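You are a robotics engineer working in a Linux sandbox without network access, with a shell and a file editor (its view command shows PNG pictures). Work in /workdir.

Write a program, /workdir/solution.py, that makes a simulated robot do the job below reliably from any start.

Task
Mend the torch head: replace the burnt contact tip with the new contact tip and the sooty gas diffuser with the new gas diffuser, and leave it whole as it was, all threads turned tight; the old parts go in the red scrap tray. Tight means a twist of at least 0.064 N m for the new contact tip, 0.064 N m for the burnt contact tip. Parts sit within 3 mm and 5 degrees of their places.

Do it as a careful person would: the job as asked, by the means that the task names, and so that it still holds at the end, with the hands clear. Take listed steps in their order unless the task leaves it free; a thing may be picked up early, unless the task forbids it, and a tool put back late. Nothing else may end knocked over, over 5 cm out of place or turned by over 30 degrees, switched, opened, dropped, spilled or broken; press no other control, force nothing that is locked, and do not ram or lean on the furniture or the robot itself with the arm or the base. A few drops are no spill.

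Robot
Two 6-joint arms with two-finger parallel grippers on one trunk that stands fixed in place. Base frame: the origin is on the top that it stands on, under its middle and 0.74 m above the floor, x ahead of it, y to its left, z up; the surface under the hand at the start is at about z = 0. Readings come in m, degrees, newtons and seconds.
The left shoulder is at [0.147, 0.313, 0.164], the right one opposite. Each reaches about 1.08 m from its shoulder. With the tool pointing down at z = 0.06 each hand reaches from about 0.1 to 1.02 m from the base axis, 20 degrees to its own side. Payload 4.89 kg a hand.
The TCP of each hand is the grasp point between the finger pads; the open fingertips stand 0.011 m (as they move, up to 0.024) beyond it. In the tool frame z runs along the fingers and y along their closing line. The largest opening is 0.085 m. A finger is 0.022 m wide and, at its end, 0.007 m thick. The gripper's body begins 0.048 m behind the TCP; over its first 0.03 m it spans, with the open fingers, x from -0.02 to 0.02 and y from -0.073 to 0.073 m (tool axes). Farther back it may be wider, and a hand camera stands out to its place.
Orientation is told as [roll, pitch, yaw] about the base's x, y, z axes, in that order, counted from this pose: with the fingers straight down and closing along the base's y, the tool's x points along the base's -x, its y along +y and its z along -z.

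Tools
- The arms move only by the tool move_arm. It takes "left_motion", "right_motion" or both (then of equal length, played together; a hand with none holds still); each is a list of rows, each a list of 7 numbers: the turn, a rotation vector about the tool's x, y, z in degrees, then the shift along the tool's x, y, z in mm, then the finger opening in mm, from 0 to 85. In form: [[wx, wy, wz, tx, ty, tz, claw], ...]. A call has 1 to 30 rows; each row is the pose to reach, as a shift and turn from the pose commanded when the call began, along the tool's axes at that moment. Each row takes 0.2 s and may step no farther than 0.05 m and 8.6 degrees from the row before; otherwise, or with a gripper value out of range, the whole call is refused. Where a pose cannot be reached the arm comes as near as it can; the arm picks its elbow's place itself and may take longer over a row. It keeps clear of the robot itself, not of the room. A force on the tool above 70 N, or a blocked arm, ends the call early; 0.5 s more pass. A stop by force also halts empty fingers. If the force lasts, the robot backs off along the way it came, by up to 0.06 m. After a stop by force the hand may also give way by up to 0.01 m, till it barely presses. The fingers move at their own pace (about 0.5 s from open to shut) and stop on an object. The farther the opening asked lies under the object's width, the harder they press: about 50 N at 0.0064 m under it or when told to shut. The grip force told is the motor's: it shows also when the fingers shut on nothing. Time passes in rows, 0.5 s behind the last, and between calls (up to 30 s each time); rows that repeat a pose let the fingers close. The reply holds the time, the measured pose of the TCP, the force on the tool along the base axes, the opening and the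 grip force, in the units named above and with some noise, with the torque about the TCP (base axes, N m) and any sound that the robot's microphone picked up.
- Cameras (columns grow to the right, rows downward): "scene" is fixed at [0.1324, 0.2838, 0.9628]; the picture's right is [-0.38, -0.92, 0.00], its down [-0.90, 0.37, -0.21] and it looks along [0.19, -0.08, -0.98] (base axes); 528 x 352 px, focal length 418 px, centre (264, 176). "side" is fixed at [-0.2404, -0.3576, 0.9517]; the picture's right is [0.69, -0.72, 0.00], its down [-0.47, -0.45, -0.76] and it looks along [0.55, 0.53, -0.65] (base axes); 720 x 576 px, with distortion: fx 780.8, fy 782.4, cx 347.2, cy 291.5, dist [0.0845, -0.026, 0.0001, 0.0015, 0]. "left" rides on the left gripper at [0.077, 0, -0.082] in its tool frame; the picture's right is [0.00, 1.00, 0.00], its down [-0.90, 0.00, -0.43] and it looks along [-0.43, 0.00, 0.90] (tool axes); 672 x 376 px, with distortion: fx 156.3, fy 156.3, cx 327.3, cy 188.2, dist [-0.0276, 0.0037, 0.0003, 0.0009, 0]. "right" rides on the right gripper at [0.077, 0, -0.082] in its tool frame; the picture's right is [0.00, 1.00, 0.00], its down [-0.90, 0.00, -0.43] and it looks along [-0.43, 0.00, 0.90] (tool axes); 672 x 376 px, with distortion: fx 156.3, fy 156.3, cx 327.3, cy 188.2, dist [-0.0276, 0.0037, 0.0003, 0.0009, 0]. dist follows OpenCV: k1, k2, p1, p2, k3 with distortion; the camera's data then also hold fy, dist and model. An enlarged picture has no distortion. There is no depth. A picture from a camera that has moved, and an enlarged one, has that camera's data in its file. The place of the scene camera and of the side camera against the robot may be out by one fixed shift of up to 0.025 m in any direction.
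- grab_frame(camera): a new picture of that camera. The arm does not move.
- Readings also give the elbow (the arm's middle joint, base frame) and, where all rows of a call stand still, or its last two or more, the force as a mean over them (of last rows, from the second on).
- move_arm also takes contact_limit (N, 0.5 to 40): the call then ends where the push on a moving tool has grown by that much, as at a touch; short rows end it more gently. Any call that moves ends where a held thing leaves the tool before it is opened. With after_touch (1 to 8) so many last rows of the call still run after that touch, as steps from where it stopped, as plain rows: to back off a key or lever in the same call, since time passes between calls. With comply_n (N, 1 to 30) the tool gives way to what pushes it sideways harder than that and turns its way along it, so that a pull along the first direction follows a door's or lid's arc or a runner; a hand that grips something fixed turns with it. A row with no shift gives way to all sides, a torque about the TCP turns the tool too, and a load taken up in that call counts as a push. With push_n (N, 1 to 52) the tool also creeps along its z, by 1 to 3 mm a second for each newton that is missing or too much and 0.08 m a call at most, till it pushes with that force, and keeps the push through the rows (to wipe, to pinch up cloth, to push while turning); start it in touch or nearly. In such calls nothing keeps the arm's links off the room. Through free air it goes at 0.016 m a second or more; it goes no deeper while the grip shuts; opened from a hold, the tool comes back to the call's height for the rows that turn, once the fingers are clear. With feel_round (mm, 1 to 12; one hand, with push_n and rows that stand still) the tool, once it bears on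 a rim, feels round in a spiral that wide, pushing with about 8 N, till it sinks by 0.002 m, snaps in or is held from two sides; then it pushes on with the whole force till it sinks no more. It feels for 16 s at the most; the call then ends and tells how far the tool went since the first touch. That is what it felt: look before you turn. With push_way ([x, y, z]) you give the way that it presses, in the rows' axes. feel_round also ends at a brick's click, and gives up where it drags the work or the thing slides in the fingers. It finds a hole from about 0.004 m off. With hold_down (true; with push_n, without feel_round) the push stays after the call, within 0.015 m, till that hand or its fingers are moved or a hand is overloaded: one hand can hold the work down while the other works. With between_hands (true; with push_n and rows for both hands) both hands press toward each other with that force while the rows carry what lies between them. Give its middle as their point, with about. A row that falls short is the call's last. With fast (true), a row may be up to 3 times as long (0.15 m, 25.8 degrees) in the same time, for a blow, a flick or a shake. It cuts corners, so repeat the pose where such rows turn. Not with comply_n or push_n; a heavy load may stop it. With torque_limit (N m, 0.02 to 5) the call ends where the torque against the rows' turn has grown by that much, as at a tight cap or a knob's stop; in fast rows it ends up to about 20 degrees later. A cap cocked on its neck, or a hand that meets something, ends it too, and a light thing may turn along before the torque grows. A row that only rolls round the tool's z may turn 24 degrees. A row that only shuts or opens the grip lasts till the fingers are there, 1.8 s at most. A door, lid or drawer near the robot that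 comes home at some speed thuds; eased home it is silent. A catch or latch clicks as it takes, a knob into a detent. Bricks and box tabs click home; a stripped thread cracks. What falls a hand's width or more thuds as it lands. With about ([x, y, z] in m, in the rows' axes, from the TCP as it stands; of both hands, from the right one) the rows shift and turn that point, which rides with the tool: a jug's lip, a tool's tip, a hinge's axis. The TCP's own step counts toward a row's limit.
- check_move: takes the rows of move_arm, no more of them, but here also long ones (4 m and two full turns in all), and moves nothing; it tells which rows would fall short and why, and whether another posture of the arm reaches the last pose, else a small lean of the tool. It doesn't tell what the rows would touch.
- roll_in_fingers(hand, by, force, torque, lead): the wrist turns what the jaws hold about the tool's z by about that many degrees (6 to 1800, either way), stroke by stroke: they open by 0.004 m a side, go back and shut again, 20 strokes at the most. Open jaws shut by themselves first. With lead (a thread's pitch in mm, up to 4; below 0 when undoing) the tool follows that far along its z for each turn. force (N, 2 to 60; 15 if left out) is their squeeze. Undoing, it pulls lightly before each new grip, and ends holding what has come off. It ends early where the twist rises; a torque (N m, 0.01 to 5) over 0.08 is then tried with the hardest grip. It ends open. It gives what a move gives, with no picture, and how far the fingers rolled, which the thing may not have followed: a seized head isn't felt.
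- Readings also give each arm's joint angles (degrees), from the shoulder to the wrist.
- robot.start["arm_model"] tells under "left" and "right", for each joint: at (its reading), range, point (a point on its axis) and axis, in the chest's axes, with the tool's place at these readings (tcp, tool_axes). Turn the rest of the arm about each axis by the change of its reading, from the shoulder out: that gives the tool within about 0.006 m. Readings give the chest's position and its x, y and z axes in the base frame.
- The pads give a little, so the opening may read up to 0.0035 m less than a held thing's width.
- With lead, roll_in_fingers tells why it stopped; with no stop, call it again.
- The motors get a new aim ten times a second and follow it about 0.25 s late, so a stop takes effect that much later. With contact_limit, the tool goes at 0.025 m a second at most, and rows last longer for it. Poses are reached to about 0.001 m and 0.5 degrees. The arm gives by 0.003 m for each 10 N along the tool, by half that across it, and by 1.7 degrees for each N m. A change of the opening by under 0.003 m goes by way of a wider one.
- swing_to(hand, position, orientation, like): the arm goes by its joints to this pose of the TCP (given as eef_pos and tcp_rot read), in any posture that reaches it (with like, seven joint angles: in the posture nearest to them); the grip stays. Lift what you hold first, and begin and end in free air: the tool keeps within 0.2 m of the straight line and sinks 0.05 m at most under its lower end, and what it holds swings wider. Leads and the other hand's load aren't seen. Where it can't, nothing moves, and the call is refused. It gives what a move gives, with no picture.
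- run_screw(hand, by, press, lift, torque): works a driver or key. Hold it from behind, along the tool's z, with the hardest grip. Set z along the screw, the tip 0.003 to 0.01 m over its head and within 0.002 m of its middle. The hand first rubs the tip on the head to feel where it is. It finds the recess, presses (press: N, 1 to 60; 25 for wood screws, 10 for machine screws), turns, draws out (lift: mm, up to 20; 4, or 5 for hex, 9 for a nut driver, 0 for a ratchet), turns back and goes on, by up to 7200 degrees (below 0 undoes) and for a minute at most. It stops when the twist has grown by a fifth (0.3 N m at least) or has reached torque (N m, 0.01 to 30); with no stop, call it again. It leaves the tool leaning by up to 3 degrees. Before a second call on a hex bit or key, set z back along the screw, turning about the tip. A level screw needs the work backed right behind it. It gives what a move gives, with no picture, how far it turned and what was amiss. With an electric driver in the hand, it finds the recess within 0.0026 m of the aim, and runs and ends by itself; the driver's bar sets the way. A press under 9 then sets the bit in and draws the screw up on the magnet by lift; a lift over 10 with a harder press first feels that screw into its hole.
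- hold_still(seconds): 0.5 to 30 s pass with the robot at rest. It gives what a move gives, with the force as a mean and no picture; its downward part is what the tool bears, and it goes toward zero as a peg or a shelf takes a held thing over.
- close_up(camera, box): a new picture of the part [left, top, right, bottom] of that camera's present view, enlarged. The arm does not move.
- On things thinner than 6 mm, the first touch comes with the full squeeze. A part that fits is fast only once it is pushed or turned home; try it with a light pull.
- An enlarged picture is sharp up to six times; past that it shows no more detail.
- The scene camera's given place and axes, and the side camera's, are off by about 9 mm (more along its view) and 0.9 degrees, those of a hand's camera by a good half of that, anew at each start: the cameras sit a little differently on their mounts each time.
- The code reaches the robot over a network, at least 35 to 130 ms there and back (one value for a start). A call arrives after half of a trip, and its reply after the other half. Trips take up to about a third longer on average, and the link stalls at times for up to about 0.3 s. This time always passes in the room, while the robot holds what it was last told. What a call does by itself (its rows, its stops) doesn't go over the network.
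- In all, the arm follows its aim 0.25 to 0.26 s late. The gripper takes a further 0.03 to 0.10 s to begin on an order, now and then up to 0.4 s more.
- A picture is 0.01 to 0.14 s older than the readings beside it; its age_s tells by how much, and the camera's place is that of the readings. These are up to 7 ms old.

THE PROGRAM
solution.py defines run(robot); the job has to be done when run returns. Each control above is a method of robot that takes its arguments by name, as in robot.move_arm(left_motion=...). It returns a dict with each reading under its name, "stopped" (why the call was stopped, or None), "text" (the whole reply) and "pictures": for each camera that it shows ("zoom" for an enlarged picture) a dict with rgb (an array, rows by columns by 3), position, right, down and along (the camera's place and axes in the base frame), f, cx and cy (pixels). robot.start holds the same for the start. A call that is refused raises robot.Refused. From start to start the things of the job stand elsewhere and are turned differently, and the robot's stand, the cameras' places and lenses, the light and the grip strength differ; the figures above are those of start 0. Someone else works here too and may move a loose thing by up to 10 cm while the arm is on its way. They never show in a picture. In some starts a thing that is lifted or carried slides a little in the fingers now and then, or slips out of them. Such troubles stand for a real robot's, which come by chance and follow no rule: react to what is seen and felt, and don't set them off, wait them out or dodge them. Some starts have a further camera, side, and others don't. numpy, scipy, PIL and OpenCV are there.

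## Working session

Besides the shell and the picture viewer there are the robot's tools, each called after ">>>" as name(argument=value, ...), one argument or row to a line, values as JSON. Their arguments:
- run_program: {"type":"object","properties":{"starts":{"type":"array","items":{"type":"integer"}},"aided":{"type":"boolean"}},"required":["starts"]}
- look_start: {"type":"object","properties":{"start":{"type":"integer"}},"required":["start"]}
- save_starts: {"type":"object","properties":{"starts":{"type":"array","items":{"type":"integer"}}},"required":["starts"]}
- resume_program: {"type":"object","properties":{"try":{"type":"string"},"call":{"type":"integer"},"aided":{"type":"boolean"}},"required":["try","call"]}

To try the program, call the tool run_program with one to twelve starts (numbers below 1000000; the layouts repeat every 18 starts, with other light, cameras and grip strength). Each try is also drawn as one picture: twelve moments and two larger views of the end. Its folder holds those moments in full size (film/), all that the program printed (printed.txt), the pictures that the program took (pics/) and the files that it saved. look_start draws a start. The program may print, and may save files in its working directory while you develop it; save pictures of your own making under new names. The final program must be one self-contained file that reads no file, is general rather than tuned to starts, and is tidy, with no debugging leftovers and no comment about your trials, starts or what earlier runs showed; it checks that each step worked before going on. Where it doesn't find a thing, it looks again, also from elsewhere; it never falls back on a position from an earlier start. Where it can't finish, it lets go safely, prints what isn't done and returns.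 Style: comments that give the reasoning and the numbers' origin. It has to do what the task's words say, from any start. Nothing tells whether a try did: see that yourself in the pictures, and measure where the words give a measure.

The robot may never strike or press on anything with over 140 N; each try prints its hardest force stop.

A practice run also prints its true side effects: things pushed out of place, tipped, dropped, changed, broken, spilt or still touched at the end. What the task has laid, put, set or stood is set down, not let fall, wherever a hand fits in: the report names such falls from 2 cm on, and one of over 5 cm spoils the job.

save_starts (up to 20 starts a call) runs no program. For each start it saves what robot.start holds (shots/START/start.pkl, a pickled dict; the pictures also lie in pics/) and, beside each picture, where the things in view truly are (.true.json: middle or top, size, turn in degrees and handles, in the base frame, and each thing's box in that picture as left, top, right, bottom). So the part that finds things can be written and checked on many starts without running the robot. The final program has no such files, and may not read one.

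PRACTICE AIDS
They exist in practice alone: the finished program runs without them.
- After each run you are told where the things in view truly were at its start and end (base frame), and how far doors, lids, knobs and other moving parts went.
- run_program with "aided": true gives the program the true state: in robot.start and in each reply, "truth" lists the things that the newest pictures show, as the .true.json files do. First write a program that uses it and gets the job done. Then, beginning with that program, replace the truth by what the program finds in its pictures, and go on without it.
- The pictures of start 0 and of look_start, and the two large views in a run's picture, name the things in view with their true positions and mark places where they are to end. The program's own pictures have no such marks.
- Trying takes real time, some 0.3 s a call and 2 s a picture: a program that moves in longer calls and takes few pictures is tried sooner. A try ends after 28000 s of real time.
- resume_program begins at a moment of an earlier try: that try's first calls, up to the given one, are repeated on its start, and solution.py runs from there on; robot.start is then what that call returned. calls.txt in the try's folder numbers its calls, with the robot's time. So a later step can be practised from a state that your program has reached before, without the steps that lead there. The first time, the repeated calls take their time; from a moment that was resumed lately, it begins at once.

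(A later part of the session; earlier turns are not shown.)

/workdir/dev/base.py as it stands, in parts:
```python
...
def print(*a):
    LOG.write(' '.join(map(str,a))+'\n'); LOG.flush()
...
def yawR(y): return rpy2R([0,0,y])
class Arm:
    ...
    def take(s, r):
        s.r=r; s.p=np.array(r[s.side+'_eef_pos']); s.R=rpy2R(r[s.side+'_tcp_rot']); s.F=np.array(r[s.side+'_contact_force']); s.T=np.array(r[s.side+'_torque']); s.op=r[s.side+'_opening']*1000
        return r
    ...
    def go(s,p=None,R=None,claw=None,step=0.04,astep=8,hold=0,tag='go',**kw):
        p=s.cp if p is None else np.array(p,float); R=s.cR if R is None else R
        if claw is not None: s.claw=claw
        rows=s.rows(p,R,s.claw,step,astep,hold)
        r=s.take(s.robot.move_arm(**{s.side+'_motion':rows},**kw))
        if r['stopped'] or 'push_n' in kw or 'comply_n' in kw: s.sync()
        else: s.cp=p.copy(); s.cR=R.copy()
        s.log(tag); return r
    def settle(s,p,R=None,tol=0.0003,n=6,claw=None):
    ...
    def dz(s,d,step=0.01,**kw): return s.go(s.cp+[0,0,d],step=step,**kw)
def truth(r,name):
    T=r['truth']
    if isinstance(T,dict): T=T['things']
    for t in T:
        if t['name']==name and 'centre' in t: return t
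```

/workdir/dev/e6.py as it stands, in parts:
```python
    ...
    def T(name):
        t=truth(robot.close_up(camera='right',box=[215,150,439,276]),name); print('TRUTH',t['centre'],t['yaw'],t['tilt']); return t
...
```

```bash
cd /workdir; D=$(ls -d runs/* | tail -1); cat $D/log.txt | grep -v '^     \["stopped' | cut -c1-200; tail -3 $D/calls.txt
```

```text
roll -180 t=333.3 p=[385.3 195.2 173.5] rot=[0.4, -0.4, 80.4] F=[-0.3  0.   0.2] T=[-0.02 -0.02  0.  ] op=20.5 g=0.0 stop=None
     -29.5
go t=334.7 p=[385.2 195.  173.2] rot=[0.4, -0.5, 80.1] F=[-0.8  0.6  0.2] T=[ 0.02  0.   -0.02] op=11.5 g=49.7 stop=None
roll 180 t=337.0 p=[385.3 194.8 172.9] rot=[0.4, 0.0, 6.2] F=[ 0.4  0.1 -0.1] T=[-0.04 -0.03 -0.04] op=11.5 g=49.6 stop=stopped in row 9 (right hand): the torque grew by the amount asked; the commande
     ['stopped in row 9 (right hand): the torque grew by the amount asked; the commanded pose is now the measured one']
     44.7
TRUTH [0.385, 0.195, 0.157] 50.0 0
go t=338.7 p=[385.3 194.8 172.9] rot=[0.4, 0.0, 6.3] F=[-0.6  0.7 -0.3] T=[-0.02  0.    0.  ] op=11.5 g=50.2 stop=None
roll 3 t=340.3 p=[385.3 194.8 172.9] rot=[0.4, 0.0, 3.4] F=[ 1.3 -0.4  0.7] T=[-0.02 -0.04  0.05] op=11.5 g=49.5 stop=None
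     47.5
roll 3 t=341.8 p=[385.2 194.8 172.9] rot=[0.3, -0.1, 0.7] F=[ 1.1 -0.1  0.4] T=[ 0.01 -0.01  0.06] op=11.5 g=49.5 stop=None
     50.2
roll 3 t=343.4 p=[385.2 194.7 172.9] rot=[0.4, -0.2, -2.2] F=[ 1.2  3.1 -0.4] T=[-0.02 -0.03  0.08] op=11.5 g=49.7 stop=None
     53.2
roll 3 t=345.0 p=[385.2 194.7 172.8] rot=[0.5, -0.1, -5.5] F=[1.7 3.2 0.4] T=[-0.04  0.    0.06] op=11.5 g=50.1 stop=None
     56.4
TRUTH [0.385, 0.195, 0.157] 40.0 0
roll 3 t=346.7 p=[385.2 194.7 172.8] rot=[0.4, -0.1, -8.2] F=[-0.3  0.8  0.2] T=[ 0.01 -0.02  0.07] op=11.5 g=50.1 stop=None
     59.2
roll 3 t=348.2 p=[385.2 194.7 172.8] rot=[0.3, 0.0, -11.1] F=[-0.1  0.7 -0.3] T=[-0.02 -0.01  0.09] op=11.5 g=49.7 stop=None
     62.0
roll 3 t=349.8 p=[385.2 194.8 172.8] rot=[0.2, 0.0, -14.2] F=[-0.4  0.1  0.5] T=[-0.04  0.    0.14] op=11.5 g=49.6 stop=None
     65.2
roll 3 t=352.2 p=[385.1 194.8 172.8] rot=[0.2, 0.0, -17.3] F=[ 0.   0.2 -0.7] T=[0.   0.03 0.15] op=12.0 g=49.3 stop=None
     68.3
TRUTH [0.385, 0.195, 0.157] 36.0 0
go t=354.2 p=[385.2 194.9 173.1] rot=[0.1, 0.0, -17.3] F=[ 0.  -0.4  0. ] T=[ 0.01 -0.01  0.  ] op=29.9 g=0.2 stop=None
go t=355.2 p=[386.5 195.  234.1] rot=[0.2, 0.0, -17.3] F=[-0.5 -0.5 -1.2] T=[ 0.02 -0.02  0.02] op=29.9 g=0.1 stop=None
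go t=356.7 p=[443.2 337.9 230.8] rot=[0.2, 0.1, -0.4] F=[ 0.   0.1 -0.5] T=[0.01 0.   0.02] op=39.7 g=0.0 stop=None
go t=358.3 p=[445.9 338.6  61.3] rot=[0.2, 0.1, -0.5] F=[-0.9  0.1  0.1] T=[-0.02  0.01 -0.02] op=39.7 g=0.1 stop=None
settled 5 t=363.0 p=[443.9 336.   30.6] rot=[0.3, 0.1, -0.5] F=[-0.9  0.4  0.2] T=[ 0.01 -0.02  0.04] op=39.7 g=0.1 stop=None
go t=364.4 p=[443.8 336.1  30.4] rot=[0.3, 0.1, -0.5] F=[ 0.7 -0.4  0.6] T=[0.01 0.01 0.02] op=20.2 g=38.6 stop=None
go t=365.6 p=[444.3 335.5  59.9] rot=[0.3, 0.1, -0.5] F=[ 0.3  0.2 -0.1] T=[0.01 0.   0.01] op=20.2 g=38.6 stop=None
go t=367.2 p=[444.3 334.3 226.1] rot=[0.2, 0.2, -0.5] F=[ 0.2 -0.2 -1.4] T=[-0.02  0.   -0.01] op=20.2 g=38.4 stop=None
TRUTH [0.444, 0.334, 0.21] 4.0 0
go t=368.8 p=[387.  194.6 225.1] rot=[0.3, 0.1, -0.5] F=[ 0.  -1.2  0.3] T=[ 0.01  0.01 -0.02] op=20.2 g=38.9 stop=None
settled 2 t=371.2 p=[384.9 195.  212. ] rot=[0.3, 0.1, -0.5] F=[ 0.  -0.4 -0.9] T=[-0.04 -0.02 -0.01] op=20.2 g=38.8 stop=None
touch t=374.8 p=[383.6 195.9 183.1] rot=[0.2, 0.0, -0.5] F=[ 1.8 -1.3  0.5] T=[-0.03 -0.05 -0.01] op=20.2 g=39.3 stop=None
TRUTH [0.384, 0.196, 0.167] 4.0 0
touch t=376.7 p=[383.7 195.6 175.3] rot=[0.3, 0.1, -0.5] F=[0.5 0.1 0.3] T=[ 0.01  0.02 -0.02] op=20.2 g=38.5 stop=stopped in row 6 (right hand): the force on the tool changed by as much as was asked;
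TRUTH [0.384, 0.196, 0.159] 4.0 0
go t=378.0 p=[383.7 195.6 175.3] rot=[0.3, 0.1, -0.5] F=[0.  0.1 0.2] T=[0.01 0.04 0.  ] op=36.1 g=0.0 stop=None
go t=379.2 p=[384.8 196.3 255.1] rot=[0.3, 0.1, -0.5] F=[-0.8 -0.2 -0.5] T=[-0.04  0.   -0.01] op=36.1 g=0.0 stop=None
TRUTH [0.384, 0.196, 0.159] 4.0 0
go t=380.9 p=[402.8   1.3 231.8] rot=[0.6, 0.1, 0.0] F=[ 0.4 -0.6  0.1] T=[ 0.03 -0.01 -0.02] op=45.0 g=0.1 stop=None
go t=382.1 p=[400.9   0.5 111.1] rot=[0.2, 0.2, 0.0] F=[-0.1 -0.3  0.5] T=[-0.02 -0.02  0.  ] op=45.0 g=0.0 stop=None
settled 5 t=387.7 p=[401.4   0.6  44.2] rot=[0.3, 0.1, 0.0] F=[ 0.2 -0.2 -0.9] T=[0.04 0.03 0.01] op=45.0 g=0.1 stop=None
go t=389.3 p=[401.6   1.5  44. ] rot=[0.3, 0.1, 0.0] F=[ 1.  -0.2  0.4] T=[ 0.02 -0.04 -0.02] op=27.1 g=40.4 stop=None
go t=390.5 p=[401.4   1.1  74.8] rot=[-0.1, 0.2, 0.0] F=[ 0.4 -0.2 -0.9] T=[ 0.    0.01 -0.05] op=27.1 g=40.1 stop=None
go t=392.1 p=[402.4   0.8 239.6] rot=[-0.1, 0.3, 0.0] F=[ 0.1 -0.4 -1.1] T=[ 0.04 -0.01  0.  ] op=27.1 g=40.3 stop=None
TRUTH [0.401, 0.001, 0.234] -85.0 0
go t=393.7 p=[385.2 195.1 240.4] rot=[-0.1, 0.1, 0.5] F=[-0.1  0.7 -1.9] T=[ 0.   -0.01 -0.01] op=27.1 g=40.4 stop=None
settled 3 t=396.9 p=[384.8 194.8 227.9] rot=[0.0, 0.1, 0.5] F=[ 0.2  0.4 -0.4] T=[ 0.   -0.02  0.03] op=27.1 g=40.3 stop=None
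touch t=402.5 p=[384.3 195.5 176.9] rot=[0.0, 0.0, 0.5] F=[ 0.4 -0.3 -0.5] T=[0.02 0.   0.  ] op=27.1 g=40.0 stop=None
TRUTH [0.383, 0.196, 0.171] -84.0 0
touch t=404.4 p=[383.8 195.1 171.2] rot=[0.0, 0.1, 0.5] F=[-0.4 -0.2  0.2] T=[ 0.    0.04 -0.02] op=27.1 g=40.9 stop=stopped in row 6 (right hand): the force on the tool changed by as much as was aske
TRUTH [0.383, 0.195, 0.165] -84.0 0
touch t=405.8 p=[384.  195.1 171.2] rot=[0.0, 0.0, 0.5] F=[-0.4 -0.9 -0.5] T=[-0.01 -0.03  0.  ] op=27.1 g=40.0 stop=stopped in row 3 (right hand): the force on the tool changed by as much as was aske
TRUTH [0.383, 0.195, 0.165] -84.0 0
touch t=407.2 p=[384.6 195.9 171.2] rot=[0.0, 0.0, 0.5] F=[0.1 0.1 0.7] T=[ 0.03 -0.01  0.04] op=27.1 g=39.9 stop=stopped in row 4 (right hand): the force on the tool changed by as much as was asked; 
TRUTH [0.383, 0.196, 0.165] -84.0 0
touch t=408.6 p=[384.5 195.9 171.2] rot=[0.0, 0.1, 0.5] F=[0.  0.8 1.4] T=[-0.01 -0.04 -0.01] op=27.1 g=39.9 stop=stopped in row 4 (right hand): the force on the tool changed by as much as was asked; 
TRUTH [0.383, 0.196, 0.165] -84.0 0
go t=409.8 p=[384.4 195.9 171.2] rot=[0.0, 0.1, 0.5] F=[0.  0.  0.2] T=[ 0.   -0.04 -0.02] op=45.0 g=0.1 stop=None
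go t=411.0 p=[384.4 195.3 250.8] rot=[0.0, 0.0, 0.5] F=[-0.6 -0.3 -0.9] T=[ 0.02 -0.01  0.  ] op=45.0 g=0.0 stop=None
TRUTH [0.383, 0.196, 0.165] -84.0 1
160 409.8 s move_arm
161 411.0 s move_arm
162 411.1 s close_up
```

```bash
cd /workdir; cat > dev/e7.py <<'E'
def run(robot):
    A=Arm(robot,'right')
    A.go([0.385,0.1,0.25])
    def raw(row,n,tag,**kw):
        out=[]
        p0=A.p.copy()
        for k in range(n):
            A.take(robot.move_arm(right_motion=[[*map(float,row),85.0]],**kw))
            out.append(f"{((A.p-p0)*1000).round(1).tolist()}"+(f"{A.r['right_tcp_rot']}" if any(row[:3]) else ''))
        print(tag,row,' '.join(out))
    raw([0,0,0,0,0,0],3,'still')
    raw([0,0,0,0.3,0,0],6,'x')
    raw([0,0,0,0.6,0,0],6,'x')
    raw([0,0,0,-1,0,0],6,'x')
    raw([0,0,0,0,1,0],5,'y')
    raw([0,0,0,0,-1,0],5,'y')
    raw([0,0,0,0,0,2],8,'z')
    raw([0,0,0,0,0,-2],8,'z')
    raw([0,0,0.2,0,0,0],4,'rz')
    raw([0,0,0.5,0,0,0],6,'about',about=[0.0,0.025,0])
    raw([0,0,-0.5,0,0,0],6,'about',about=[0.025,0.0,0])
    raw([0,0,0,0,0,8],6,'z')
E
cat dev/base.py dev/e7.py > solution.py
```

```text
(no output)
```

>>> run_program(
  starts=[0,1],
  aided=true,
)

```text
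start 0: the program ran to its end; ended at 56 s after 70 calls; force stops 0; side effects: none; picture: runs/009_start0/film.png
truly, at the start (base frame, m): new gas diffuser middle [0.444, 0.336, 0.014], turned 4.0 degrees; new contact tip middle [0.338, 0.11, 0.02], turned 30.0 degrees; shroud nozzle middle [0.385, 0.195, 0.143], turned -90.0 degrees; red scrap tray top [0.333, 0.404, 0.004], turned -107.0 degrees; red scrap tray middle [0.333, 0.404, 0.011], turned -107.0 degrees; wooden tip block middle [0.261, 0.062, 0.007], turned -53.0 degrees; torch leaflet middle [0.61, 0.214, 0.133], turned -90.0 degrees
truly, at the end (base frame, m): new gas diffuser middle [0.444, 0.336, 0.014], turned 4.0 degrees; new contact tip middle [0.338, 0.11, 0.02], turned 30.0 degrees; shroud nozzle middle [0.385, 0.195, 0.143], turned -90.0 degrees; burnt contact tip middle [0.385, 0.195, 0.157], turned -90.0 degrees; red scrap tray top [0.333, 0.404, 0.004], turned -107.0 degrees; wooden tip block middle [0.261, 0.062, 0.007], turned -53.0 degrees; torch leaflet middle [0.61, 0.214, 0.133], turned -90.0 degrees; red scrap tray middle [0.333, 0.404, 0.011], turned -107.0 degrees; blue air hose middle [0.385, -0.275, 0.005]

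start 1: the program ran to its end; ended at 54 s after 70 calls; force stops 0; side effects: none; picture: runs/009_start1/film.png
truly, at the start (base frame, m): new gas diffuser middle [0.336, 0.036, 0.014], turned -19.0 degrees; new contact tip middle [0.417, -0.073, 0.02], turned 97.0 degrees; shroud nozzle middle [0.385, 0.145, 0.143], turned -90.0 degrees; burnt contact tip middle [0.385, 0.145, 0.157], turned -90.0 degrees; red scrap tray top [0.42, 0.296, 0.004], turned -92.0 degrees; red scrap tray middle [0.42, 0.296, 0.011], turned -92.0 degrees
truly, at the end (base frame, m): new gas diffuser middle [0.336, 0.036, 0.014], turned -19.0 degrees; new contact tip middle [0.417, -0.073, 0.02], turned 97.0 degrees; shroud nozzle middle [0.385, 0.145, 0.143], turned -90.0 degrees; burnt contact tip middle [0.385, 0.145, 0.157], turned -90.0 degrees; red scrap tray top [0.42, 0.296, 0.004], turned -92.0 degrees; torch leaflet middle [0.608, 0.181, 0.133], turned -85.0 degrees; wooden tip block middle [0.239, -0.017, 0.007], turned -99.0 degrees; red scrap tray middle [0.42, 0.296, 0.011], turned -92.0 degrees
```

```bash
cd /workdir; for D in $(ls -d runs/* | tail -2); do cat $D/log.txt; done
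```

```text
go t=1.5 p=[381.6  99.7 250.6] rot=[-0.1, 0.0, 0.0] F=[ 0.  -0.2  1. ] T=[-0.02  0.   -0.01] op=85.3 g=0.0 stop=None
still [0, 0, 0, 0, 0, 0] [0.3, -0.3, -0.1] [0.3, -0.3, -0.1] [0.3, -0.3, -0.1]
x [0, 0, 0, 0.3, 0, 0] [0.4, 0.7, -0.3] [1.7, 0.8, -0.9] [1.7, 0.8, -0.7] [1.7, 0.8, -0.7] [1.7, 0.8, -0.7] [1.2, -0.1, -0.7]
x [0, 0, 0, 0.6, 0, 0] [0.0, 0.0, -0.2] [-0.8, 0.5, 0.0] [-1.7, 0.8, -0.2] [-1.7, 0.8, -0.2] [-2.7, 0.9, -0.2] [-2.7, 0.9, -0.2]
x [0, 0, 0, -1, 0, 0] [0.0, 0.0, 0.0] [0.8, 0.1, 0.3] [2.5, 0.1, 0.5] [2.5, 0.1, 0.7] [3.9, 0.7, 0.5] [4.9, 0.1, 0.5]
y [0, 0, 0, 0, 1, 0] [0.2, 1.1, -0.4] [0.2, 2.4, -0.4] [0.2, 3.6, -0.5] [0.6, 4.4, -0.4] [0.8, 5.3, -0.6]
y [0, 0, 0, 0, -1, 0] [-0.6, -0.8, 1.0] [0.2, -2.3, 1.0] [-0.3, -3.1, 1.1] [-0.5, -4.1, 1.0] [-0.3, -5.4, 0.8]
z [0, 0, 0, 0, 0, 2] [0.1, -0.1, -2.1] [0.2, -0.2, -4.1] [0.2, 0.1, -5.5] [0.1, 0.1, -7.7] [0.1, -0.1, -9.9] [0.2, 0.0, -12.0] [0.1, 0.1, -14.2] [0.1, 0.0, -15.8]
z [0, 0, 0, 0, 0, -2] [0.1, 0.1, 1.4] [0.1, -0.1, 3.4] [0.2, 0.1, 5.9] [0.0, 0.1, 8.0] [0.0, 0.2, 9.7] [0.0, 0.1, 12.0] [0.0, 0.2, 13.7] [-0.1, 0.1, 15.7]
rz [0, 0, 0.2, 0, 0, 0] [0.0, 0.0, -0.1][0.0, 0.0, 0.0] [-0.2, -0.7, -0.1][0.0, 0.0, -0.5] [0.6, -0.8, -0.2][0.0, 0.0, -0.5] [-0.3, -0.6, -0.3][0.0, 0.0, -0.5]
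about [0, 0, 0.5, 0, 0, 0] [0.0, 0.0, 0.0][0.0, 0.0, -1.3] [-0.5, 1.2, 0.1][0.0, 0.0, -1.8] [-0.5, 1.1, 0.1][0.0, 0.0, -2.3] [-0.5, 1.1, 0.1][0.0, 0.0, -2.8] [-0.5, 1.2, 0.0][0.0, 0.0, -3.4] [-0.6, 0.4, 0.4][0.0, 0.0, -3.8]
about [0, 0, -0.5, 0, 0, 0] [0.0, 0.1, 0.1][0.0, 0.0, -3.3] [0.0, 0.1, 0.1][0.0, 0.0, -2.8] [0.4, 1.1, -0.2][0.0, 0.0, -2.3] [-0.7, 1.4, 0.0][0.1, 0.0, -1.8] [-0.7, 1.4, 0.0][0.1, 0.0, -1.3] [-0.7, 1.4, -0.1][0.1, 0.0, -0.8]
z [0, 0, 0, 0, 0, 8] [1.0, -0.3, -7.8] [0.3, -0.4, -15.9] [0.6, -0.2, -23.1] [0.5, -0.3, -31.7] [0.6, 0.1, -39.4] [0.5, -0.1, -48.2]
go t=2.1 p=[384.4 100.8 250.1] rot=[-0.2, 0.0, 0.1] F=[-0.5 -0.4 -0.2] T=[-0.02  0.    0.  ] op=85.4 g=0.1 stop=None
still [0, 0, 0, 0, 0, 0] [0.1, -0.4, 0.4] [0.1, -0.4, 0.4] [0.1, -0.4, 0.4]
x [0, 0, 0, 0.3, 0, 0] [0.0, 0.0, 0.0] [0.0, 0.0, 0.0] [-0.8, -0.9, -0.3] [-0.8, -0.9, -0.5] [-1.1, -0.2, -0.4] [-1.1, -0.2, -0.4]
x [0, 0, 0, 0.6, 0, 0] [-0.5, -0.5, 0.0] [-0.4, -0.5, -0.1] [-2.1, -0.3, -0.3] [-2.1, -0.3, -0.4] [-2.7, -1.3, -0.3] [-3.7, -0.3, -0.2]
x [0, 0, 0, -1, 0, 0] [1.7, -0.1, -0.2] [2.6, 0.0, 0.2] [3.2, -0.6, 0.0] [3.9, 0.1, 0.1] [5.3, 0.2, -0.1] [6.1, -0.6, 0.1]
y [0, 0, 0, 0, 1, 0] [-0.3, 1.4, -0.2] [-0.3, 2.7, -0.3] [-0.1, 4.0, -0.2] [-0.1, 4.9, -0.4] [-0.1, 4.9, -0.4]
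y [0, 0, 0, 0, -1, 0] [0.0, 0.0, 0.0] [-0.1, -1.1, 0.1] [0.0, -2.5, 0.1] [0.1, -2.5, 0.0] [-0.1, -4.0, -0.1]
z [0, 0, 0, 0, 0, 2] [0.0, 0.1, -2.1] [0.2, -0.1, -4.0] [0.1, 0.0, -5.4] [-0.1, 0.2, -7.7] [-0.1, 0.2, -10.3] [0.1, 0.2, -11.9] [0.0, 0.1, -13.3] [-0.1, 0.2, -15.8]
z [0, 0, 0, 0, 0, -2] [0.3, -0.5, 1.8] [0.6, -0.4, 3.9] [0.3, -0.8, 6.2] [0.1, -0.4, 8.0] [0.3, -0.6, 10.0] [0.2, -0.3, 12.0] [0.0, -0.3, 13.1] [0.3, -0.4, 15.8]
rz [0, 0, 0.2, 0, 0, 0] [0.0, 0.0, -0.1][0.0, 0.0, 0.1] [0.0, 0.0, -0.2][0.0, 0.0, -0.4] [0.0, 0.0, -0.2][0.0, 0.0, -0.4] [0.0, 0.0, -0.2][0.0, 0.0, -0.9]
about [0, 0, 0.5, 0, 0, 0] [0.0, 0.0, 0.0][0.0, 0.0, -1.5] [0.0, 0.0, -0.1][0.0, 0.0, -2.0] [0.0, 0.1, -0.1][0.0, 0.0, -2.4] [-1.5, 0.2, -0.2][0.0, 0.0, -3.0] [-1.5, 0.2, -0.3][0.0, 0.0, -3.5] [-1.6, -0.1, 0.8][0.0, 0.0, -3.9]
about [0, 0, -0.5, 0, 0, 0] [0.1, 0.2, -0.6][0.0, 0.0, -3.4] [0.1, 0.2, -0.6][0.0, 0.0, -2.9] [0.5, 0.7, -0.6][0.0, 0.0, -2.4] [0.5, 0.7, -0.6][0.0, 0.0, -1.9] [0.5, 0.7, -0.6][0.0, 0.0, -1.4] [-0.3, 1.6, -0.6][0.0, 0.0, -0.9]
z [0, 0, 0, 0, 0, 8] [0.1, -0.4, -7.6] [0.9, -0.9, -16.1] [0.8, -0.8, -23.0] [0.4, -0.7, -32.1] [0.5, -0.5, -39.5] [0.4, -0.6, -48.3]
```

```bash
cd /workdir; cat > dev/e8.py <<'E'
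def run(robot):
    A=Arm(robot,'right')
    A.go([0.385,0.1,0.25])
    recs=[]
    tot=np.zeros(6)
    seq=[[0,0,0,0,0,0]]+[[0,0,0,0.4,0,0]]*10+[[0,0,0,0,0.4,0]]*8+[[0,0,0,0,0,0.5]]*6+[[0,0,0,0,0,7]]*4+[[0.15,0,0,0,0,0]]*6
    for row in seq:
        A.take(robot.move_arm(right_motion=[[*map(float,row),85.0]]))
        r=robot.close_up(camera='right',box=[300,150,320,170]); c=r['pictures']['zoom']
        tot+=row
        recs.append((tot.copy(),A.p.copy(),A.r['right_joint angles'],A.r['right_elbow'],c['position'],c['right'],c['down'],c['along']))
    pickle.dump((recs,robot.start['arm_model']),open('recs.pkl','wb'))
E
cat dev/base.py dev/e8.py > solution.py
```

```text
(no output)
```

>>> run_program(
  starts=[0],
  aided=true,
)

```text
start 0: the program ran to its end; ended at 32 s after 71 calls; force stops 0; side effects: none; picture: runs/010_start0/film.png
truly, at the start (base frame, m): new gas diffuser middle [0.444, 0.336, 0.014], turned 4.0 degrees; new contact tip middle [0.338, 0.11, 0.02], turned 30.0 degrees; shroud nozzle middle [0.385, 0.195, 0.143], turned -90.0 degrees; red scrap tray top [0.333, 0.404, 0.004], turned -107.0 degrees; red scrap tray middle [0.333, 0.404, 0.011], turned -107.0 degrees; wooden tip block middle [0.261, 0.062, 0.007], turned -53.0 degrees; torch leaflet middle [0.61, 0.214, 0.133], turned -90.0 degrees
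truly, at the end (base frame, m): new gas diffuser middle [0.444, 0.336, 0.014], turned 4.0 degrees; new contact tip middle [0.338, 0.11, 0.02], turned 30.0 degrees; shroud nozzle middle [0.385, 0.195, 0.143], turned -90.0 degrees; burnt contact tip middle [0.385, 0.195, 0.157], turned -90.0 degrees; red scrap tray top [0.333, 0.404, 0.004], turned -107.0 degrees; wooden tip block middle [0.261, 0.062, 0.007], turned -53.0 degrees; torch leaflet middle [0.61, 0.214, 0.133], turned -90.0 degrees; red scrap tray middle [0.333, 0.404, 0.011], turned -107.0 degrees; blue air hose middle [0.385, -0.275, 0.005]
```

```bash
cd /workdir; D=$(ls -d runs/* | tail -1); cat > /tmp/a.py <<E
import pickle,numpy as np
from scipy.spatial.transform import Rotation as Rot
np.set_printoptions(precision=2,suppress=True,linewidth=200)
recs,m=pickle.load(open('$D/recs.pkl','rb')); m=m['right']
def fk(q):
    R=np.eye(3); t=np.zeros(3); J=[]
    for i in range(7):
        if i==2: continue
        a=R@np.array(m['axis'][i]); p=R@np.array(m['point'][i])+t; J.append((a,p))
        Q=Rot.from_rotvec(a/np.linalg.norm(a)*(q[i]-m['at'][i]),degrees=True).as_matrix()
        R=Q@R; t=Q@(t-p)+p
    P=R@np.array(m['tcp'])+t
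    return np.array([np.r_[np.cross(a,P-p),a] for a,p in J]).T
R0=np.array(recs[0][5:8]).T; p0=recs[0][1]
J=fk(recs[0][2])
for tot,p,q,e,cp,r,d,a in recs:
    w=Rot.from_matrix(np.array([r,d,a]).T@R0.T).as_rotvec()
    dq=np.degrees(np.linalg.solve(J,np.r_[p-p0,w]))
    want=np.r_[tot[3:]*[-1,1,-1]/1000,np.radians(tot[:3]*[-1,1,-1])]
    dqw=np.degrees(np.linalg.solve(J,want))
    print((p-p0)*1000,np.degrees(w),' dq',dq,' want',dqw)
E
python3 /tmp/a.py
```

```text
[0. 0. 0.] [ 0. -0. -0.]  dq [-0. -0.  0.  0. -0.  0.]  want [ 0. -0. -0. -0. -0. -0.]
[0.7 0.1 0.1] [-0.    0.   -0.01]  dq [-0.04  0.06 -0.09 -0.03  0.   -0.03]  want [ 0.03 -0.03  0.04  0.01  0.    0.03]
[0.7 0.1 0.1] [-0.01  0.   -0.  ]  dq [-0.04  0.06 -0.09 -0.04  0.   -0.04]  want [ 0.05 -0.06  0.07  0.02  0.    0.05]
[0.7 0.1 0.1] [-0.01  0.   -0.  ]  dq [-0.04  0.06 -0.09 -0.04  0.   -0.04]  want [ 0.08 -0.09  0.11  0.03  0.    0.08]
[1.2 1.  0.1] [-0.03  0.02 -0.01]  dq [-0.01  0.21 -0.3  -0.12  0.01 -0.  ]  want [ 0.11 -0.11  0.15  0.03  0.    0.11]
[1.2 1.  0.3] [-0.01  0.01 -0.01]  dq [-0.01  0.2  -0.3  -0.11  0.   -0.  ]  want [ 0.14 -0.14  0.18  0.04  0.    0.14]
[1.2 1.  0.3] [-0.01  0.01 -0.01]  dq [-0.01  0.2  -0.31 -0.12  0.   -0.  ]  want [ 0.16 -0.17  0.22  0.05  0.    0.16]
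[ 1.3  1.2 -1. ] [-0.01  0.03 -0.  ]  dq [-0.01  0.27 -0.2   0.04 -0.01 -0.01]  want [ 0.19 -0.2   0.26  0.06  0.    0.19]
[ 0.7  0.2 -0.8] [0.   0.01 0.  ]  dq [-0.04  0.1  -0.01  0.08 -0.01 -0.04]  want [ 0.22 -0.23  0.3   0.07  0.    0.22]
[ 0.7  0.2 -0.9] [-0.01  0.02  0.01]  dq [-0.04  0.11 -0.01  0.08 -0.01 -0.05]  want [ 0.25 -0.26  0.33  0.08  0.    0.25]
[ 0.   0.6 -0.8] [ 0.   -0.01 -0.01]  dq [0.04 0.09 0.01 0.11 0.01 0.05]  want [ 0.27 -0.29  0.37  0.08  0.    0.27]
[ 0.1  0.6 -0.8] [ 0.   -0.01 -0.01]  dq [ 0.04  0.09 -0.    0.1   0.01  0.04]  want [ 0.3  -0.24  0.31  0.07  0.    0.3 ]
[-0.4  0.8 -0.4] [-0.   -0.01 -0.  ]  dq [ 0.09  0.07 -0.03  0.05  0.01  0.09]  want [ 0.33 -0.19  0.25  0.06  0.    0.33]
[ 0.   1.9 -0.6] [-0.01  0.01  0.  ]  dq [ 0.13  0.24 -0.22  0.01  0.    0.13]  want [ 0.36 -0.15  0.19  0.04  0.    0.36]
[ 0.   1.8 -0.5] [ 0. -0. -0.]  dq [ 0.12  0.22 -0.21  0.01  0.    0.12]  want [ 0.38 -0.1   0.13  0.03  0.    0.38]
[-0.8  2.9 -0.9] [-0.01  0.01  0.01]  dq [ 0.25  0.31 -0.27  0.02 -0.    0.24]  want [ 0.41 -0.06  0.07  0.02  0.    0.41]
[-0.8  2.9 -0.8] [-0.    0.02  0.  ]  dq [ 0.25  0.3  -0.28  0.01 -0.01  0.24]  want [ 0.44 -0.01  0.01  0.    0.    0.44]
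[-0.6  3.4 -0.5] [-0.02  0.03  0.01]  dq [ 0.27  0.38 -0.42 -0.07 -0.01  0.26]  want [ 0.46  0.04 -0.05 -0.01  0.    0.46]
[-1.2  4.  -0.2] [-0.01 -0.02  0.01]  dq [ 0.36  0.38 -0.46 -0.07  0.01  0.35]  want [ 0.49  0.08 -0.11 -0.02  0.    0.49]
[-1.5  3.9 -1.4] [-0.02  0.02 -0.01]  dq [ 0.37  0.4  -0.31  0.06  0.    0.38]  want [ 0.49  0.1  -0.05  0.05  0.    0.49]
[-1.5  3.9 -1.3] [-0.01  0.01 -0.01]  dq [ 0.37  0.39 -0.31  0.06  0.    0.38]  want [0.49 0.11 0.01 0.12 0.   0.49]
[-0.9  5.  -2.2] [-0.02  0.02 -0.01]  dq [ 0.4   0.59 -0.44  0.12 -0.01  0.41]  want [0.49 0.12 0.06 0.19 0.   0.49]
[-0.9  5.  -2. ] [-0.    0.01 -0.01]  dq [ 0.4   0.57 -0.44  0.12 -0.    0.41]  want [0.49 0.14 0.12 0.26 0.   0.49]
[ 0.   4.5 -3.4] [-0.03  0.02  0.01]  dq [ 0.31  0.63 -0.32  0.28  0.01  0.3 ]  want [0.49 0.15 0.18 0.33 0.   0.49]
[ 0.   4.5 -3.3] [-0.02  0.    0.01]  dq [ 0.31  0.62 -0.31  0.29  0.02  0.3 ]  want [0.49 0.17 0.23 0.4  0.   0.49]
[  0.    4.5 -10.6] [-0.01  0.01  0.01]  dq [0.3  0.82 0.52 1.33 0.   0.3 ]  want [0.49 0.36 1.02 1.39 0.   0.49]
[  0.    4.3 -16.5] [-0.01  0.03  0.01]  dq [ 0.28  0.97  1.2   2.14 -0.01  0.28]  want [0.49 0.56 1.82 2.38 0.   0.49]
[  0.    4.4 -22.9] [ 0.03 -0.01  0.  ]  dq [ 0.29  1.13  1.97  3.13 -0.01  0.29]  want [0.49 0.76 2.61 3.36 0.   0.49]
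[ -0.8   3.5 -30.9] [-0.03  0.02 -0.01]  dq [0.29 1.23 3.02 4.21 0.   0.31]  want [0.49 0.95 3.4  4.35 0.   0.49]
[ -0.8   3.7 -30.9] [-0.01  0.   -0.01]  dq [0.31 1.24 3.01 4.24 0.01 0.31]  want [0.53 1.02 3.29 4.2  0.11 0.53]
[ -0.7   3.7 -30.9] [-0.01  0.   -0.01]  dq [0.3  1.25 3.   4.24 0.01 0.31]  want [0.58 1.09 3.17 4.04 0.21 0.58]
[ -0.6   3.8 -30.8] [-0.46  0.19  0.  ]  dq [0.37 1.52 2.52 3.57 0.18 0.37]  want [0.62 1.16 3.05 3.89 0.32 0.62]
[ -0.7   3.7 -30.9] [-0.47  0.21  0.  ]  dq [0.37 1.51 2.54 3.56 0.18 0.37]  want [0.66 1.22 2.94 3.73 0.42 0.66]
[ -0.7   3.8 -30.9] [-0.47  0.21  0.01]  dq [0.38 1.52 2.52 3.56 0.18 0.37]  want [0.7  1.29 2.82 3.58 0.53 0.7 ]
[ -0.4   3.8 -30.8] [-0.87 -0.01  0.01]  dq [0.53 1.66 2.3  3.35 0.62 0.52]  want [0.75 1.36 2.71 3.42 0.63 0.75]
```

```bash
cd /workdir; grep -n -E " (376.7|376.8|371.2|239.5) s" runs/008_start0/calls.txt; cat > dev/e9.py <<'E'
def run(robot):
    A=Arm(robot,'right'); A.claw=14
    x,y=0.385,0.195
    def T(name):
        t=truth(robot.close_up(camera='right',box=[271,190,383,253]),name); print('TRUTH',t and (t['centre'],t['yaw'],t['tilt'])); return t
    A.go(hold=2,push_n=6,feel_round=2,tag='feel'); T('new gas diffuser')
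    for off in [(0.8,0),(0,-0.8),(0.4,0.3),(0,0)]:
        A.go([*A.cp[:2],0.182],step=0.005)
        A.settle([x+off[0]/1000,y+off[1]/1000,0.179])
        A.dz(-0.024,step=0.002,contact_limit=4,tag='touch'); T('new gas diffuser')
        if A.p[2]>0.165:
            A.go(hold=2,push_n=6,feel_round=2,tag='feel'); T('new gas diffuser')
    A.go(claw=36,hold=1); A.dz(0.08,step=0.03); T('new gas diffuser')
    P=[0.401,0.001]
    A.go([*P,0.23],yawR(0),claw=45); A.go([*P,0.11]); A.settle([*P,0.045]); A.go(claw=18,hold=2)
    A.dz(0.03); A.dz(0.165,step=0.04); T('shroud nozzle')
    A.go([x,y,0.24]); A.settle([x,y,0.228])
    A.settle([x,y,0.205])
    A.dz(-0.025,step=0.002,contact_limit=3,tag='touch'); T('shroud nozzle')
    A.settle([x,y,0.177])
    for k in range(6):
        A.dz(-0.005,step=0.002,hold=2,tag='push'); T('shroud nozzle')
        if A.F[2]>25: break
    A.go(claw=45,hold=1); A.dz(0.08,step=0.03); T('shroud nozzle')
E
cat dev/base.py dev/e9.py > solution.py
```

```text
84:84 239.5 s close_up
124:124 371.2 s move_arm
127:127 376.7 s move_arm
128:128 376.8 s close_up
```

>>> resume_program(
  try="008_start0",
  call=128,
  aided=true,
)

```text
start 0: the program ran to its end; ended at 484 s after 91 calls; force stops 0; side effects: diffuser worn was dropped, not set down; picture: runs/011_start0/film.png
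truly, at the start (base frame, m): new gas diffuser middle [0.444, 0.336, 0.014], turned 4.0 degrees; new contact tip middle [0.338, 0.11, 0.02], turned 30.0 degrees; shroud nozzle middle [0.385, 0.195, 0.143], turned -90.0 degrees; red scrap tray top [0.333, 0.404, 0.004], turned -107.0 degrees; red scrap tray middle [0.333, 0.404, 0.011], turned -107.0 degrees; wooden tip block middle [0.261, 0.062, 0.007], turned -53.0 degrees; torch leaflet middle [0.61, 0.214, 0.133], turned -90.0 degrees
truly, at the end (base frame, m): new gas diffuser middle [0.385, 0.195, 0.141], turned 4.0 degrees; new contact tip middle [0.385, 0.195, 0.157], turned 36.0 degrees; shroud nozzle middle [0.385, 0.195, 0.143], turned -85.0 degrees; burnt contact tip middle [0.3, -0.05, 0.02], turned -9.0 degrees; sooty gas diffuser middle [0.333, 0.384, 0.018], turned -116.0 degrees; red scrap tray top [0.333, 0.404, 0.004], turned -107.0 degrees; torch leaflet middle [0.61, 0.214, 0.133], turned -90.0 degrees; wooden tip block middle [0.261, 0.062, 0.007], turned -53.0 degrees; red scrap tray middle [0.333, 0.404, 0.011], turned -107.0 degrees
```

```bash
cd /workdir; D=$(ls -d runs/* | tail -1); cat $D/log.txt | grep -v '^     \["stopped' | cut -c1-230
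```

```text
feel t=382.1 p=[384.1 194.7 157. ] rot=[0.2, 0.0, -0.6] F=[0.5 0.3 0.3] T=[-0.02  0.02  0.  ] op=20.5 g=37.9 stop=stopped in row 3 (right hand): it sank and bears again, or is held from two sides; the commanded pose is now the mea
     ['the right tool went since the first touch: [0.0, -0.0015, -0.018]', 'stopped in row 3 (right hand): it sank and bears again, or is held from two sides; the commanded pose is now the measured one']
TRUTH ([0.384, 0.195, 0.141], 4.0, 0)
go t=384.5 p=[383.7 194.  181.3] rot=[0.3, 0.0, -0.6] F=[-0.2  1.3 -0.4] T=[ 0.02 -0.03  0.03] op=20.5 g=38.5 stop=None
settled 3 t=387.6 p=[386.  195.2 179. ] rot=[0.2, 0.1, -0.6] F=[-0.9 -0.8 -0.3] T=[-0.04  0.08 -0.01] op=20.5 g=38.7 stop=None
touch t=390.0 p=[385.2 195.4 165.8] rot=[0.2, 0.1, -0.6] F=[-1.  -1.  -0.2] T=[-0.01  0.02  0.  ] op=20.5 g=38.5 stop=stopped in row 9 (right hand): the force on the tool changed by as much as was asked; the commanded pose now lie
TRUTH ([0.385, 0.195, 0.15], 4.0, 0)
feel t=395.7 p=[384.5 194.1 157. ] rot=[0.7, -0.1, -0.6] F=[0.  0.2 0. ] T=[0.03 0.01 0.01] op=20.5 g=38.4 stop=stopped in row 3 (right hand): it sank and bears again, or is held from two sides; the commanded pose is now the measu
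     ['the right tool went since the first touch: [-0.0004, -0.0014, 0.0001]', 'stopped in row 3 (right hand): it sank and bears again, or is held from two sides; the commanded pose is now the measured one']
TRUTH ([0.385, 0.194, 0.141], 4.0, 1)
go t=397.4 p=[384.3 194.1 181.4] rot=[0.6, -0.1, -0.6] F=[ 0.4 -0.3 -0.1] T=[0.03 0.01 0.02] op=20.5 g=38.2 stop=None
settled 5 t=402.9 p=[385.  193.8 178.4] rot=[0.7, -0.1, -0.5] F=[-0.3  0.7 -0.1] T=[0.01 0.01 0.01] op=20.5 g=38.8 stop=None
touch t=404.3 p=[384.5 194.1 174.8] rot=[0.6, -0.1, -0.6] F=[0.7 0.3 0. ] T=[ 0.01  0.01 -0.01] op=20.5 g=38.9 stop=stopped in row 4 (right hand): the force on the tool changed by as much as was asked; the commanded pose now lies 
TRUTH ([0.385, 0.194, 0.159], 4.0, 1)
feel t=415.0 p=[384.6 195.8 156.8] rot=[-0.4, -0.2, -1.3] F=[ 0.3 -1.5  1.1] T=[-0.02  0.02  0.02] op=20.5 g=38.9 stop=stopped in row 3 (right hand): it sank and bears again, or is held from two sides; the commanded pose is now th
     ['the right tool went since the first touch: [0.0001, 0.0015, 0.0]', 'stopped in row 3 (right hand): it sank and bears again, or is held from two sides; the commanded pose is now the measured one']
TRUTH ([0.385, 0.196, 0.141], 3.0, 0)
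go t=416.9 p=[384.5 195.7 182.2] rot=[-0.4, -0.1, -1.3] F=[ 0.4  0.8 -0.3] T=[0.02 0.02 0.  ] op=20.5 g=38.5 stop=None
settled 0 t=417.7 p=[385.4 195.6 179.6] rot=[-0.4, -0.2, -1.3] F=[0.4 0.6 0.3] T=[0.01 0.02 0.01] op=20.5 g=38.3 stop=None
touch t=419.2 p=[385.4 195.  175. ] rot=[-0.4, -0.2, -1.3] F=[0.  0.2 0. ] T=[-0.01 -0.03  0.  ] op=20.5 g=38.5 stop=stopped in row 5 (right hand): the force on the tool changed by as much as was asked; the commanded pose now lies
TRUTH ([0.386, 0.195, 0.159], 3.0, 0)
feel t=424.0 p=[384.7 196.4 174.9] rot=[-0.7, -0.1, -1.3] F=[ 0.  -1.   0.9] T=[-0.04  0.01  0.01] op=20.5 g=38.4 stop=stopped in row 3 (right hand): it sank and bears again, or is held from two sides; the commanded pose is now th
     ['the right tool went since the first touch: [-0.0007, 0.0014, -0.0001]', 'stopped in row 3 (right hand): it sank and bears again, or is held from two sides; the commanded pose is now the measured one']
TRUTH ([0.385, 0.196, 0.159], 3.0, 1)
go t=425.1 p=[384.5 196.1 182.1] rot=[-0.7, -0.2, -1.3] F=[ 0.5  0.5 -0.3] T=[ 0.03 -0.03  0.03] op=20.5 g=38.3 stop=None
settled 5 t=430.5 p=[384.7 194.3 179.8] rot=[-0.7, -0.2, -1.3] F=[ 0.2 -0.1 -0.5] T=[-0.02  0.02  0.  ] op=20.5 g=38.1 stop=None
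touch t=432.1 p=[384.8 194.7 175. ] rot=[-0.7, -0.2, -1.3] F=[-0.3 -0.9 -0.6] T=[-0.02 -0.01  0.  ] op=20.5 g=39.0 stop=stopped in row 5 (right hand): the force on the tool changed by as much as was asked; the commanded pose now l
TRUTH ([0.385, 0.194, 0.159], 4.0, 1)
feel t=436.5 p=[384.5 195.3 156.9] rot=[-0.7, -0.2, -1.3] F=[-0.1 -0.2  1.3] T=[-0.01 -0.02 -0.01] op=20.5 g=38.5 stop=stopped in row 3 (right hand): it sank and bears again, or is held from two sides; the commanded pose is now th
     ['the right tool went since the first touch: [-0.0002, 0.0012, -0.018]', 'stopped in row 3 (right hand): it sank and bears again, or is held from two sides; the commanded pose is now the measured one']
TRUTH ([0.385, 0.195, 0.141], 4.0, 1)
go t=437.8 p=[384.5 195.3 156.8] rot=[-0.7, -0.2, -1.3] F=[-0.6 -0.4  0.1] T=[ 0.03 -0.01 -0.01] op=36.0 g=0.0 stop=None
go t=439.0 p=[384.3 195.4 237.2] rot=[-0.6, -0.2, -1.3] F=[-0.1  0.2 -0.2] T=[-0.05  0.03  0.02] op=36.0 g=0.0 stop=None
TRUTH ([0.385, 0.195, 0.141], 4.0, 0)
go t=440.7 p=[399.9   1.1 230.1] rot=[0.4, 0.0, -0.1] F=[-0.5  0.6  0.2] T=[-0.02  0.   -0.03] op=45.5 g=0.0 stop=None
go t=441.9 p=[400.9   1.8 110.8] rot=[0.0, 0.0, -0.1] F=[-0.6 -0.5  0.5] T=[0.01 0.02 0.02] op=45.5 g=0.0 stop=None
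settled 1 t=443.6 p=[400.9   1.2  45.2] rot=[0.0, 0.0, -0.1] F=[0.1 0.5 0.4] T=[-0.01  0.01  0.01] op=45.5 g=0.0 stop=None
go t=445.0 p=[400.9   1.2  45.2] rot=[0.0, 0.0, -0.2] F=[ 0.1 -0.4  0.3] T=[ 0.    0.03 -0.02] op=27.3 g=39.9 stop=None
go t=446.2 p=[400.9   1.8  73.3] rot=[0.0, 0.0, -0.1] F=[-0.7  0.2 -2.2] T=[ 0.02  0.01 -0.02] op=27.3 g=40.1 stop=None
go t=447.8 p=[401.2   0.1 239.9] rot=[0.0, 0.0, -0.2] F=[-0.6  0.  -0.6] T=[ 0.03  0.05 -0.01] op=27.3 g=40.3 stop=None
TRUTH ([0.401, 0.0, 0.233], -85.0, 0)
go t=450.2 p=[385.4 194.1 240.2] rot=[0.0, 0.0, -0.2] F=[-0.5  0.4 -1.1] T=[0. 0. 0.] op=27.3 g=40.2 stop=None
settled 5 t=456.6 p=[385.9 195.1 229.2] rot=[0.0, 0.0, -0.2] F=[-0.8  0.8 -1.1] T=[0.04 0.02 0.01] op=27.3 g=40.1 stop=None
settled 5 t=462.0 p=[386.  195.  205.3] rot=[0.0, 0.0, -0.2] F=[-0.3  0.4 -1.1] T=[0.   0.01 0.01] op=26.6 g=40.0 stop=None
touch t=465.2 p=[385.4 195.1 180.6] rot=[0.0, 0.0, -0.1] F=[-0.6  0.8 -0.1] T=[ 0.01  0.02 -0.02] op=26.6 g=40.2 stop=None
TRUTH ([0.385, 0.195, 0.174], -85.0, 0)
settled 5 t=470.8 p=[384.5 195.8 177.4] rot=[0.0, 0.0, -0.1] F=[-0.3  0.3 -0.8] T=[0.02 0.03 0.01] op=26.6 g=39.6 stop=None
push t=472.4 p=[385.6 195.3 171.5] rot=[0.0, 0.0, -0.1] F=[-0.1  0.1 -0.9] T=[ 0.02 -0.03  0.  ] op=26.6 g=40.6 stop=None
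TRUTH ([0.385, 0.195, 0.165], -85.0, 0)
push t=474.0 p=[385.4 195.1 166.5] rot=[0.0, 0.0, -0.1] F=[-0.3  0.  -0.7] T=[-0.02 -0.01  0.  ] op=26.6 g=40.2 stop=None
TRUTH ([0.385, 0.195, 0.16], -85.0, 0)
push t=475.7 p=[385.4 195.  163.4] rot=[0.0, 0.0, -0.1] F=[-0.9 -1.2  3.4] T=[-0.06  0.07  0.02] op=26.6 g=40.6 stop=None
TRUTH ([0.385, 0.195, 0.156], -85.0, 0)
push t=477.4 p=[385.2 195.  158. ] rot=[0.0, -0.1, -0.1] F=[0.9 0.7 2.2] T=[-0.05  0.   -0.03] op=26.6 g=40.2 stop=None
TRUTH ([0.385, 0.195, 0.151], -85.0, 0)
push t=479.0 p=[385.2 195.2 155.3] rot=[-0.2, 0.1, -0.2] F=[-1.5 -3.9 10.4] T=[-0.17  0.09 -0.02] op=26.6 g=39.8 stop=None
TRUTH ([0.385, 0.195, 0.148], -85.0, 0)
push t=480.7 p=[385.2 195.1 150.5] rot=[0.0, -0.1, -0.1] F=[-0.9 -2.1  7.8] T=[-0.04  0.04 -0.01] op=26.6 g=40.1 stop=None
     ['heard: snap']
TRUTH ([0.385, 0.195, 0.143], -85.0, 0)
go t=482.4 p=[385.2 195.1 150.4] rot=[0.0, 0.0, -0.1] F=[-0.7 -0.4 -0.1] T=[ 0.02  0.03 -0.01] op=45.2 g=0.0 stop=None
go t=483.6 p=[384.1 195.4 227.2] rot=[0.0, -0.1, -0.1] F=[ 0.8  0.7 -0.2] T=[ 0.01 -0.05  0.03] op=45.2 g=0.1 stop=None
TRUTH ([0.385, 0.195, 0.143], -85.0, 0)
```

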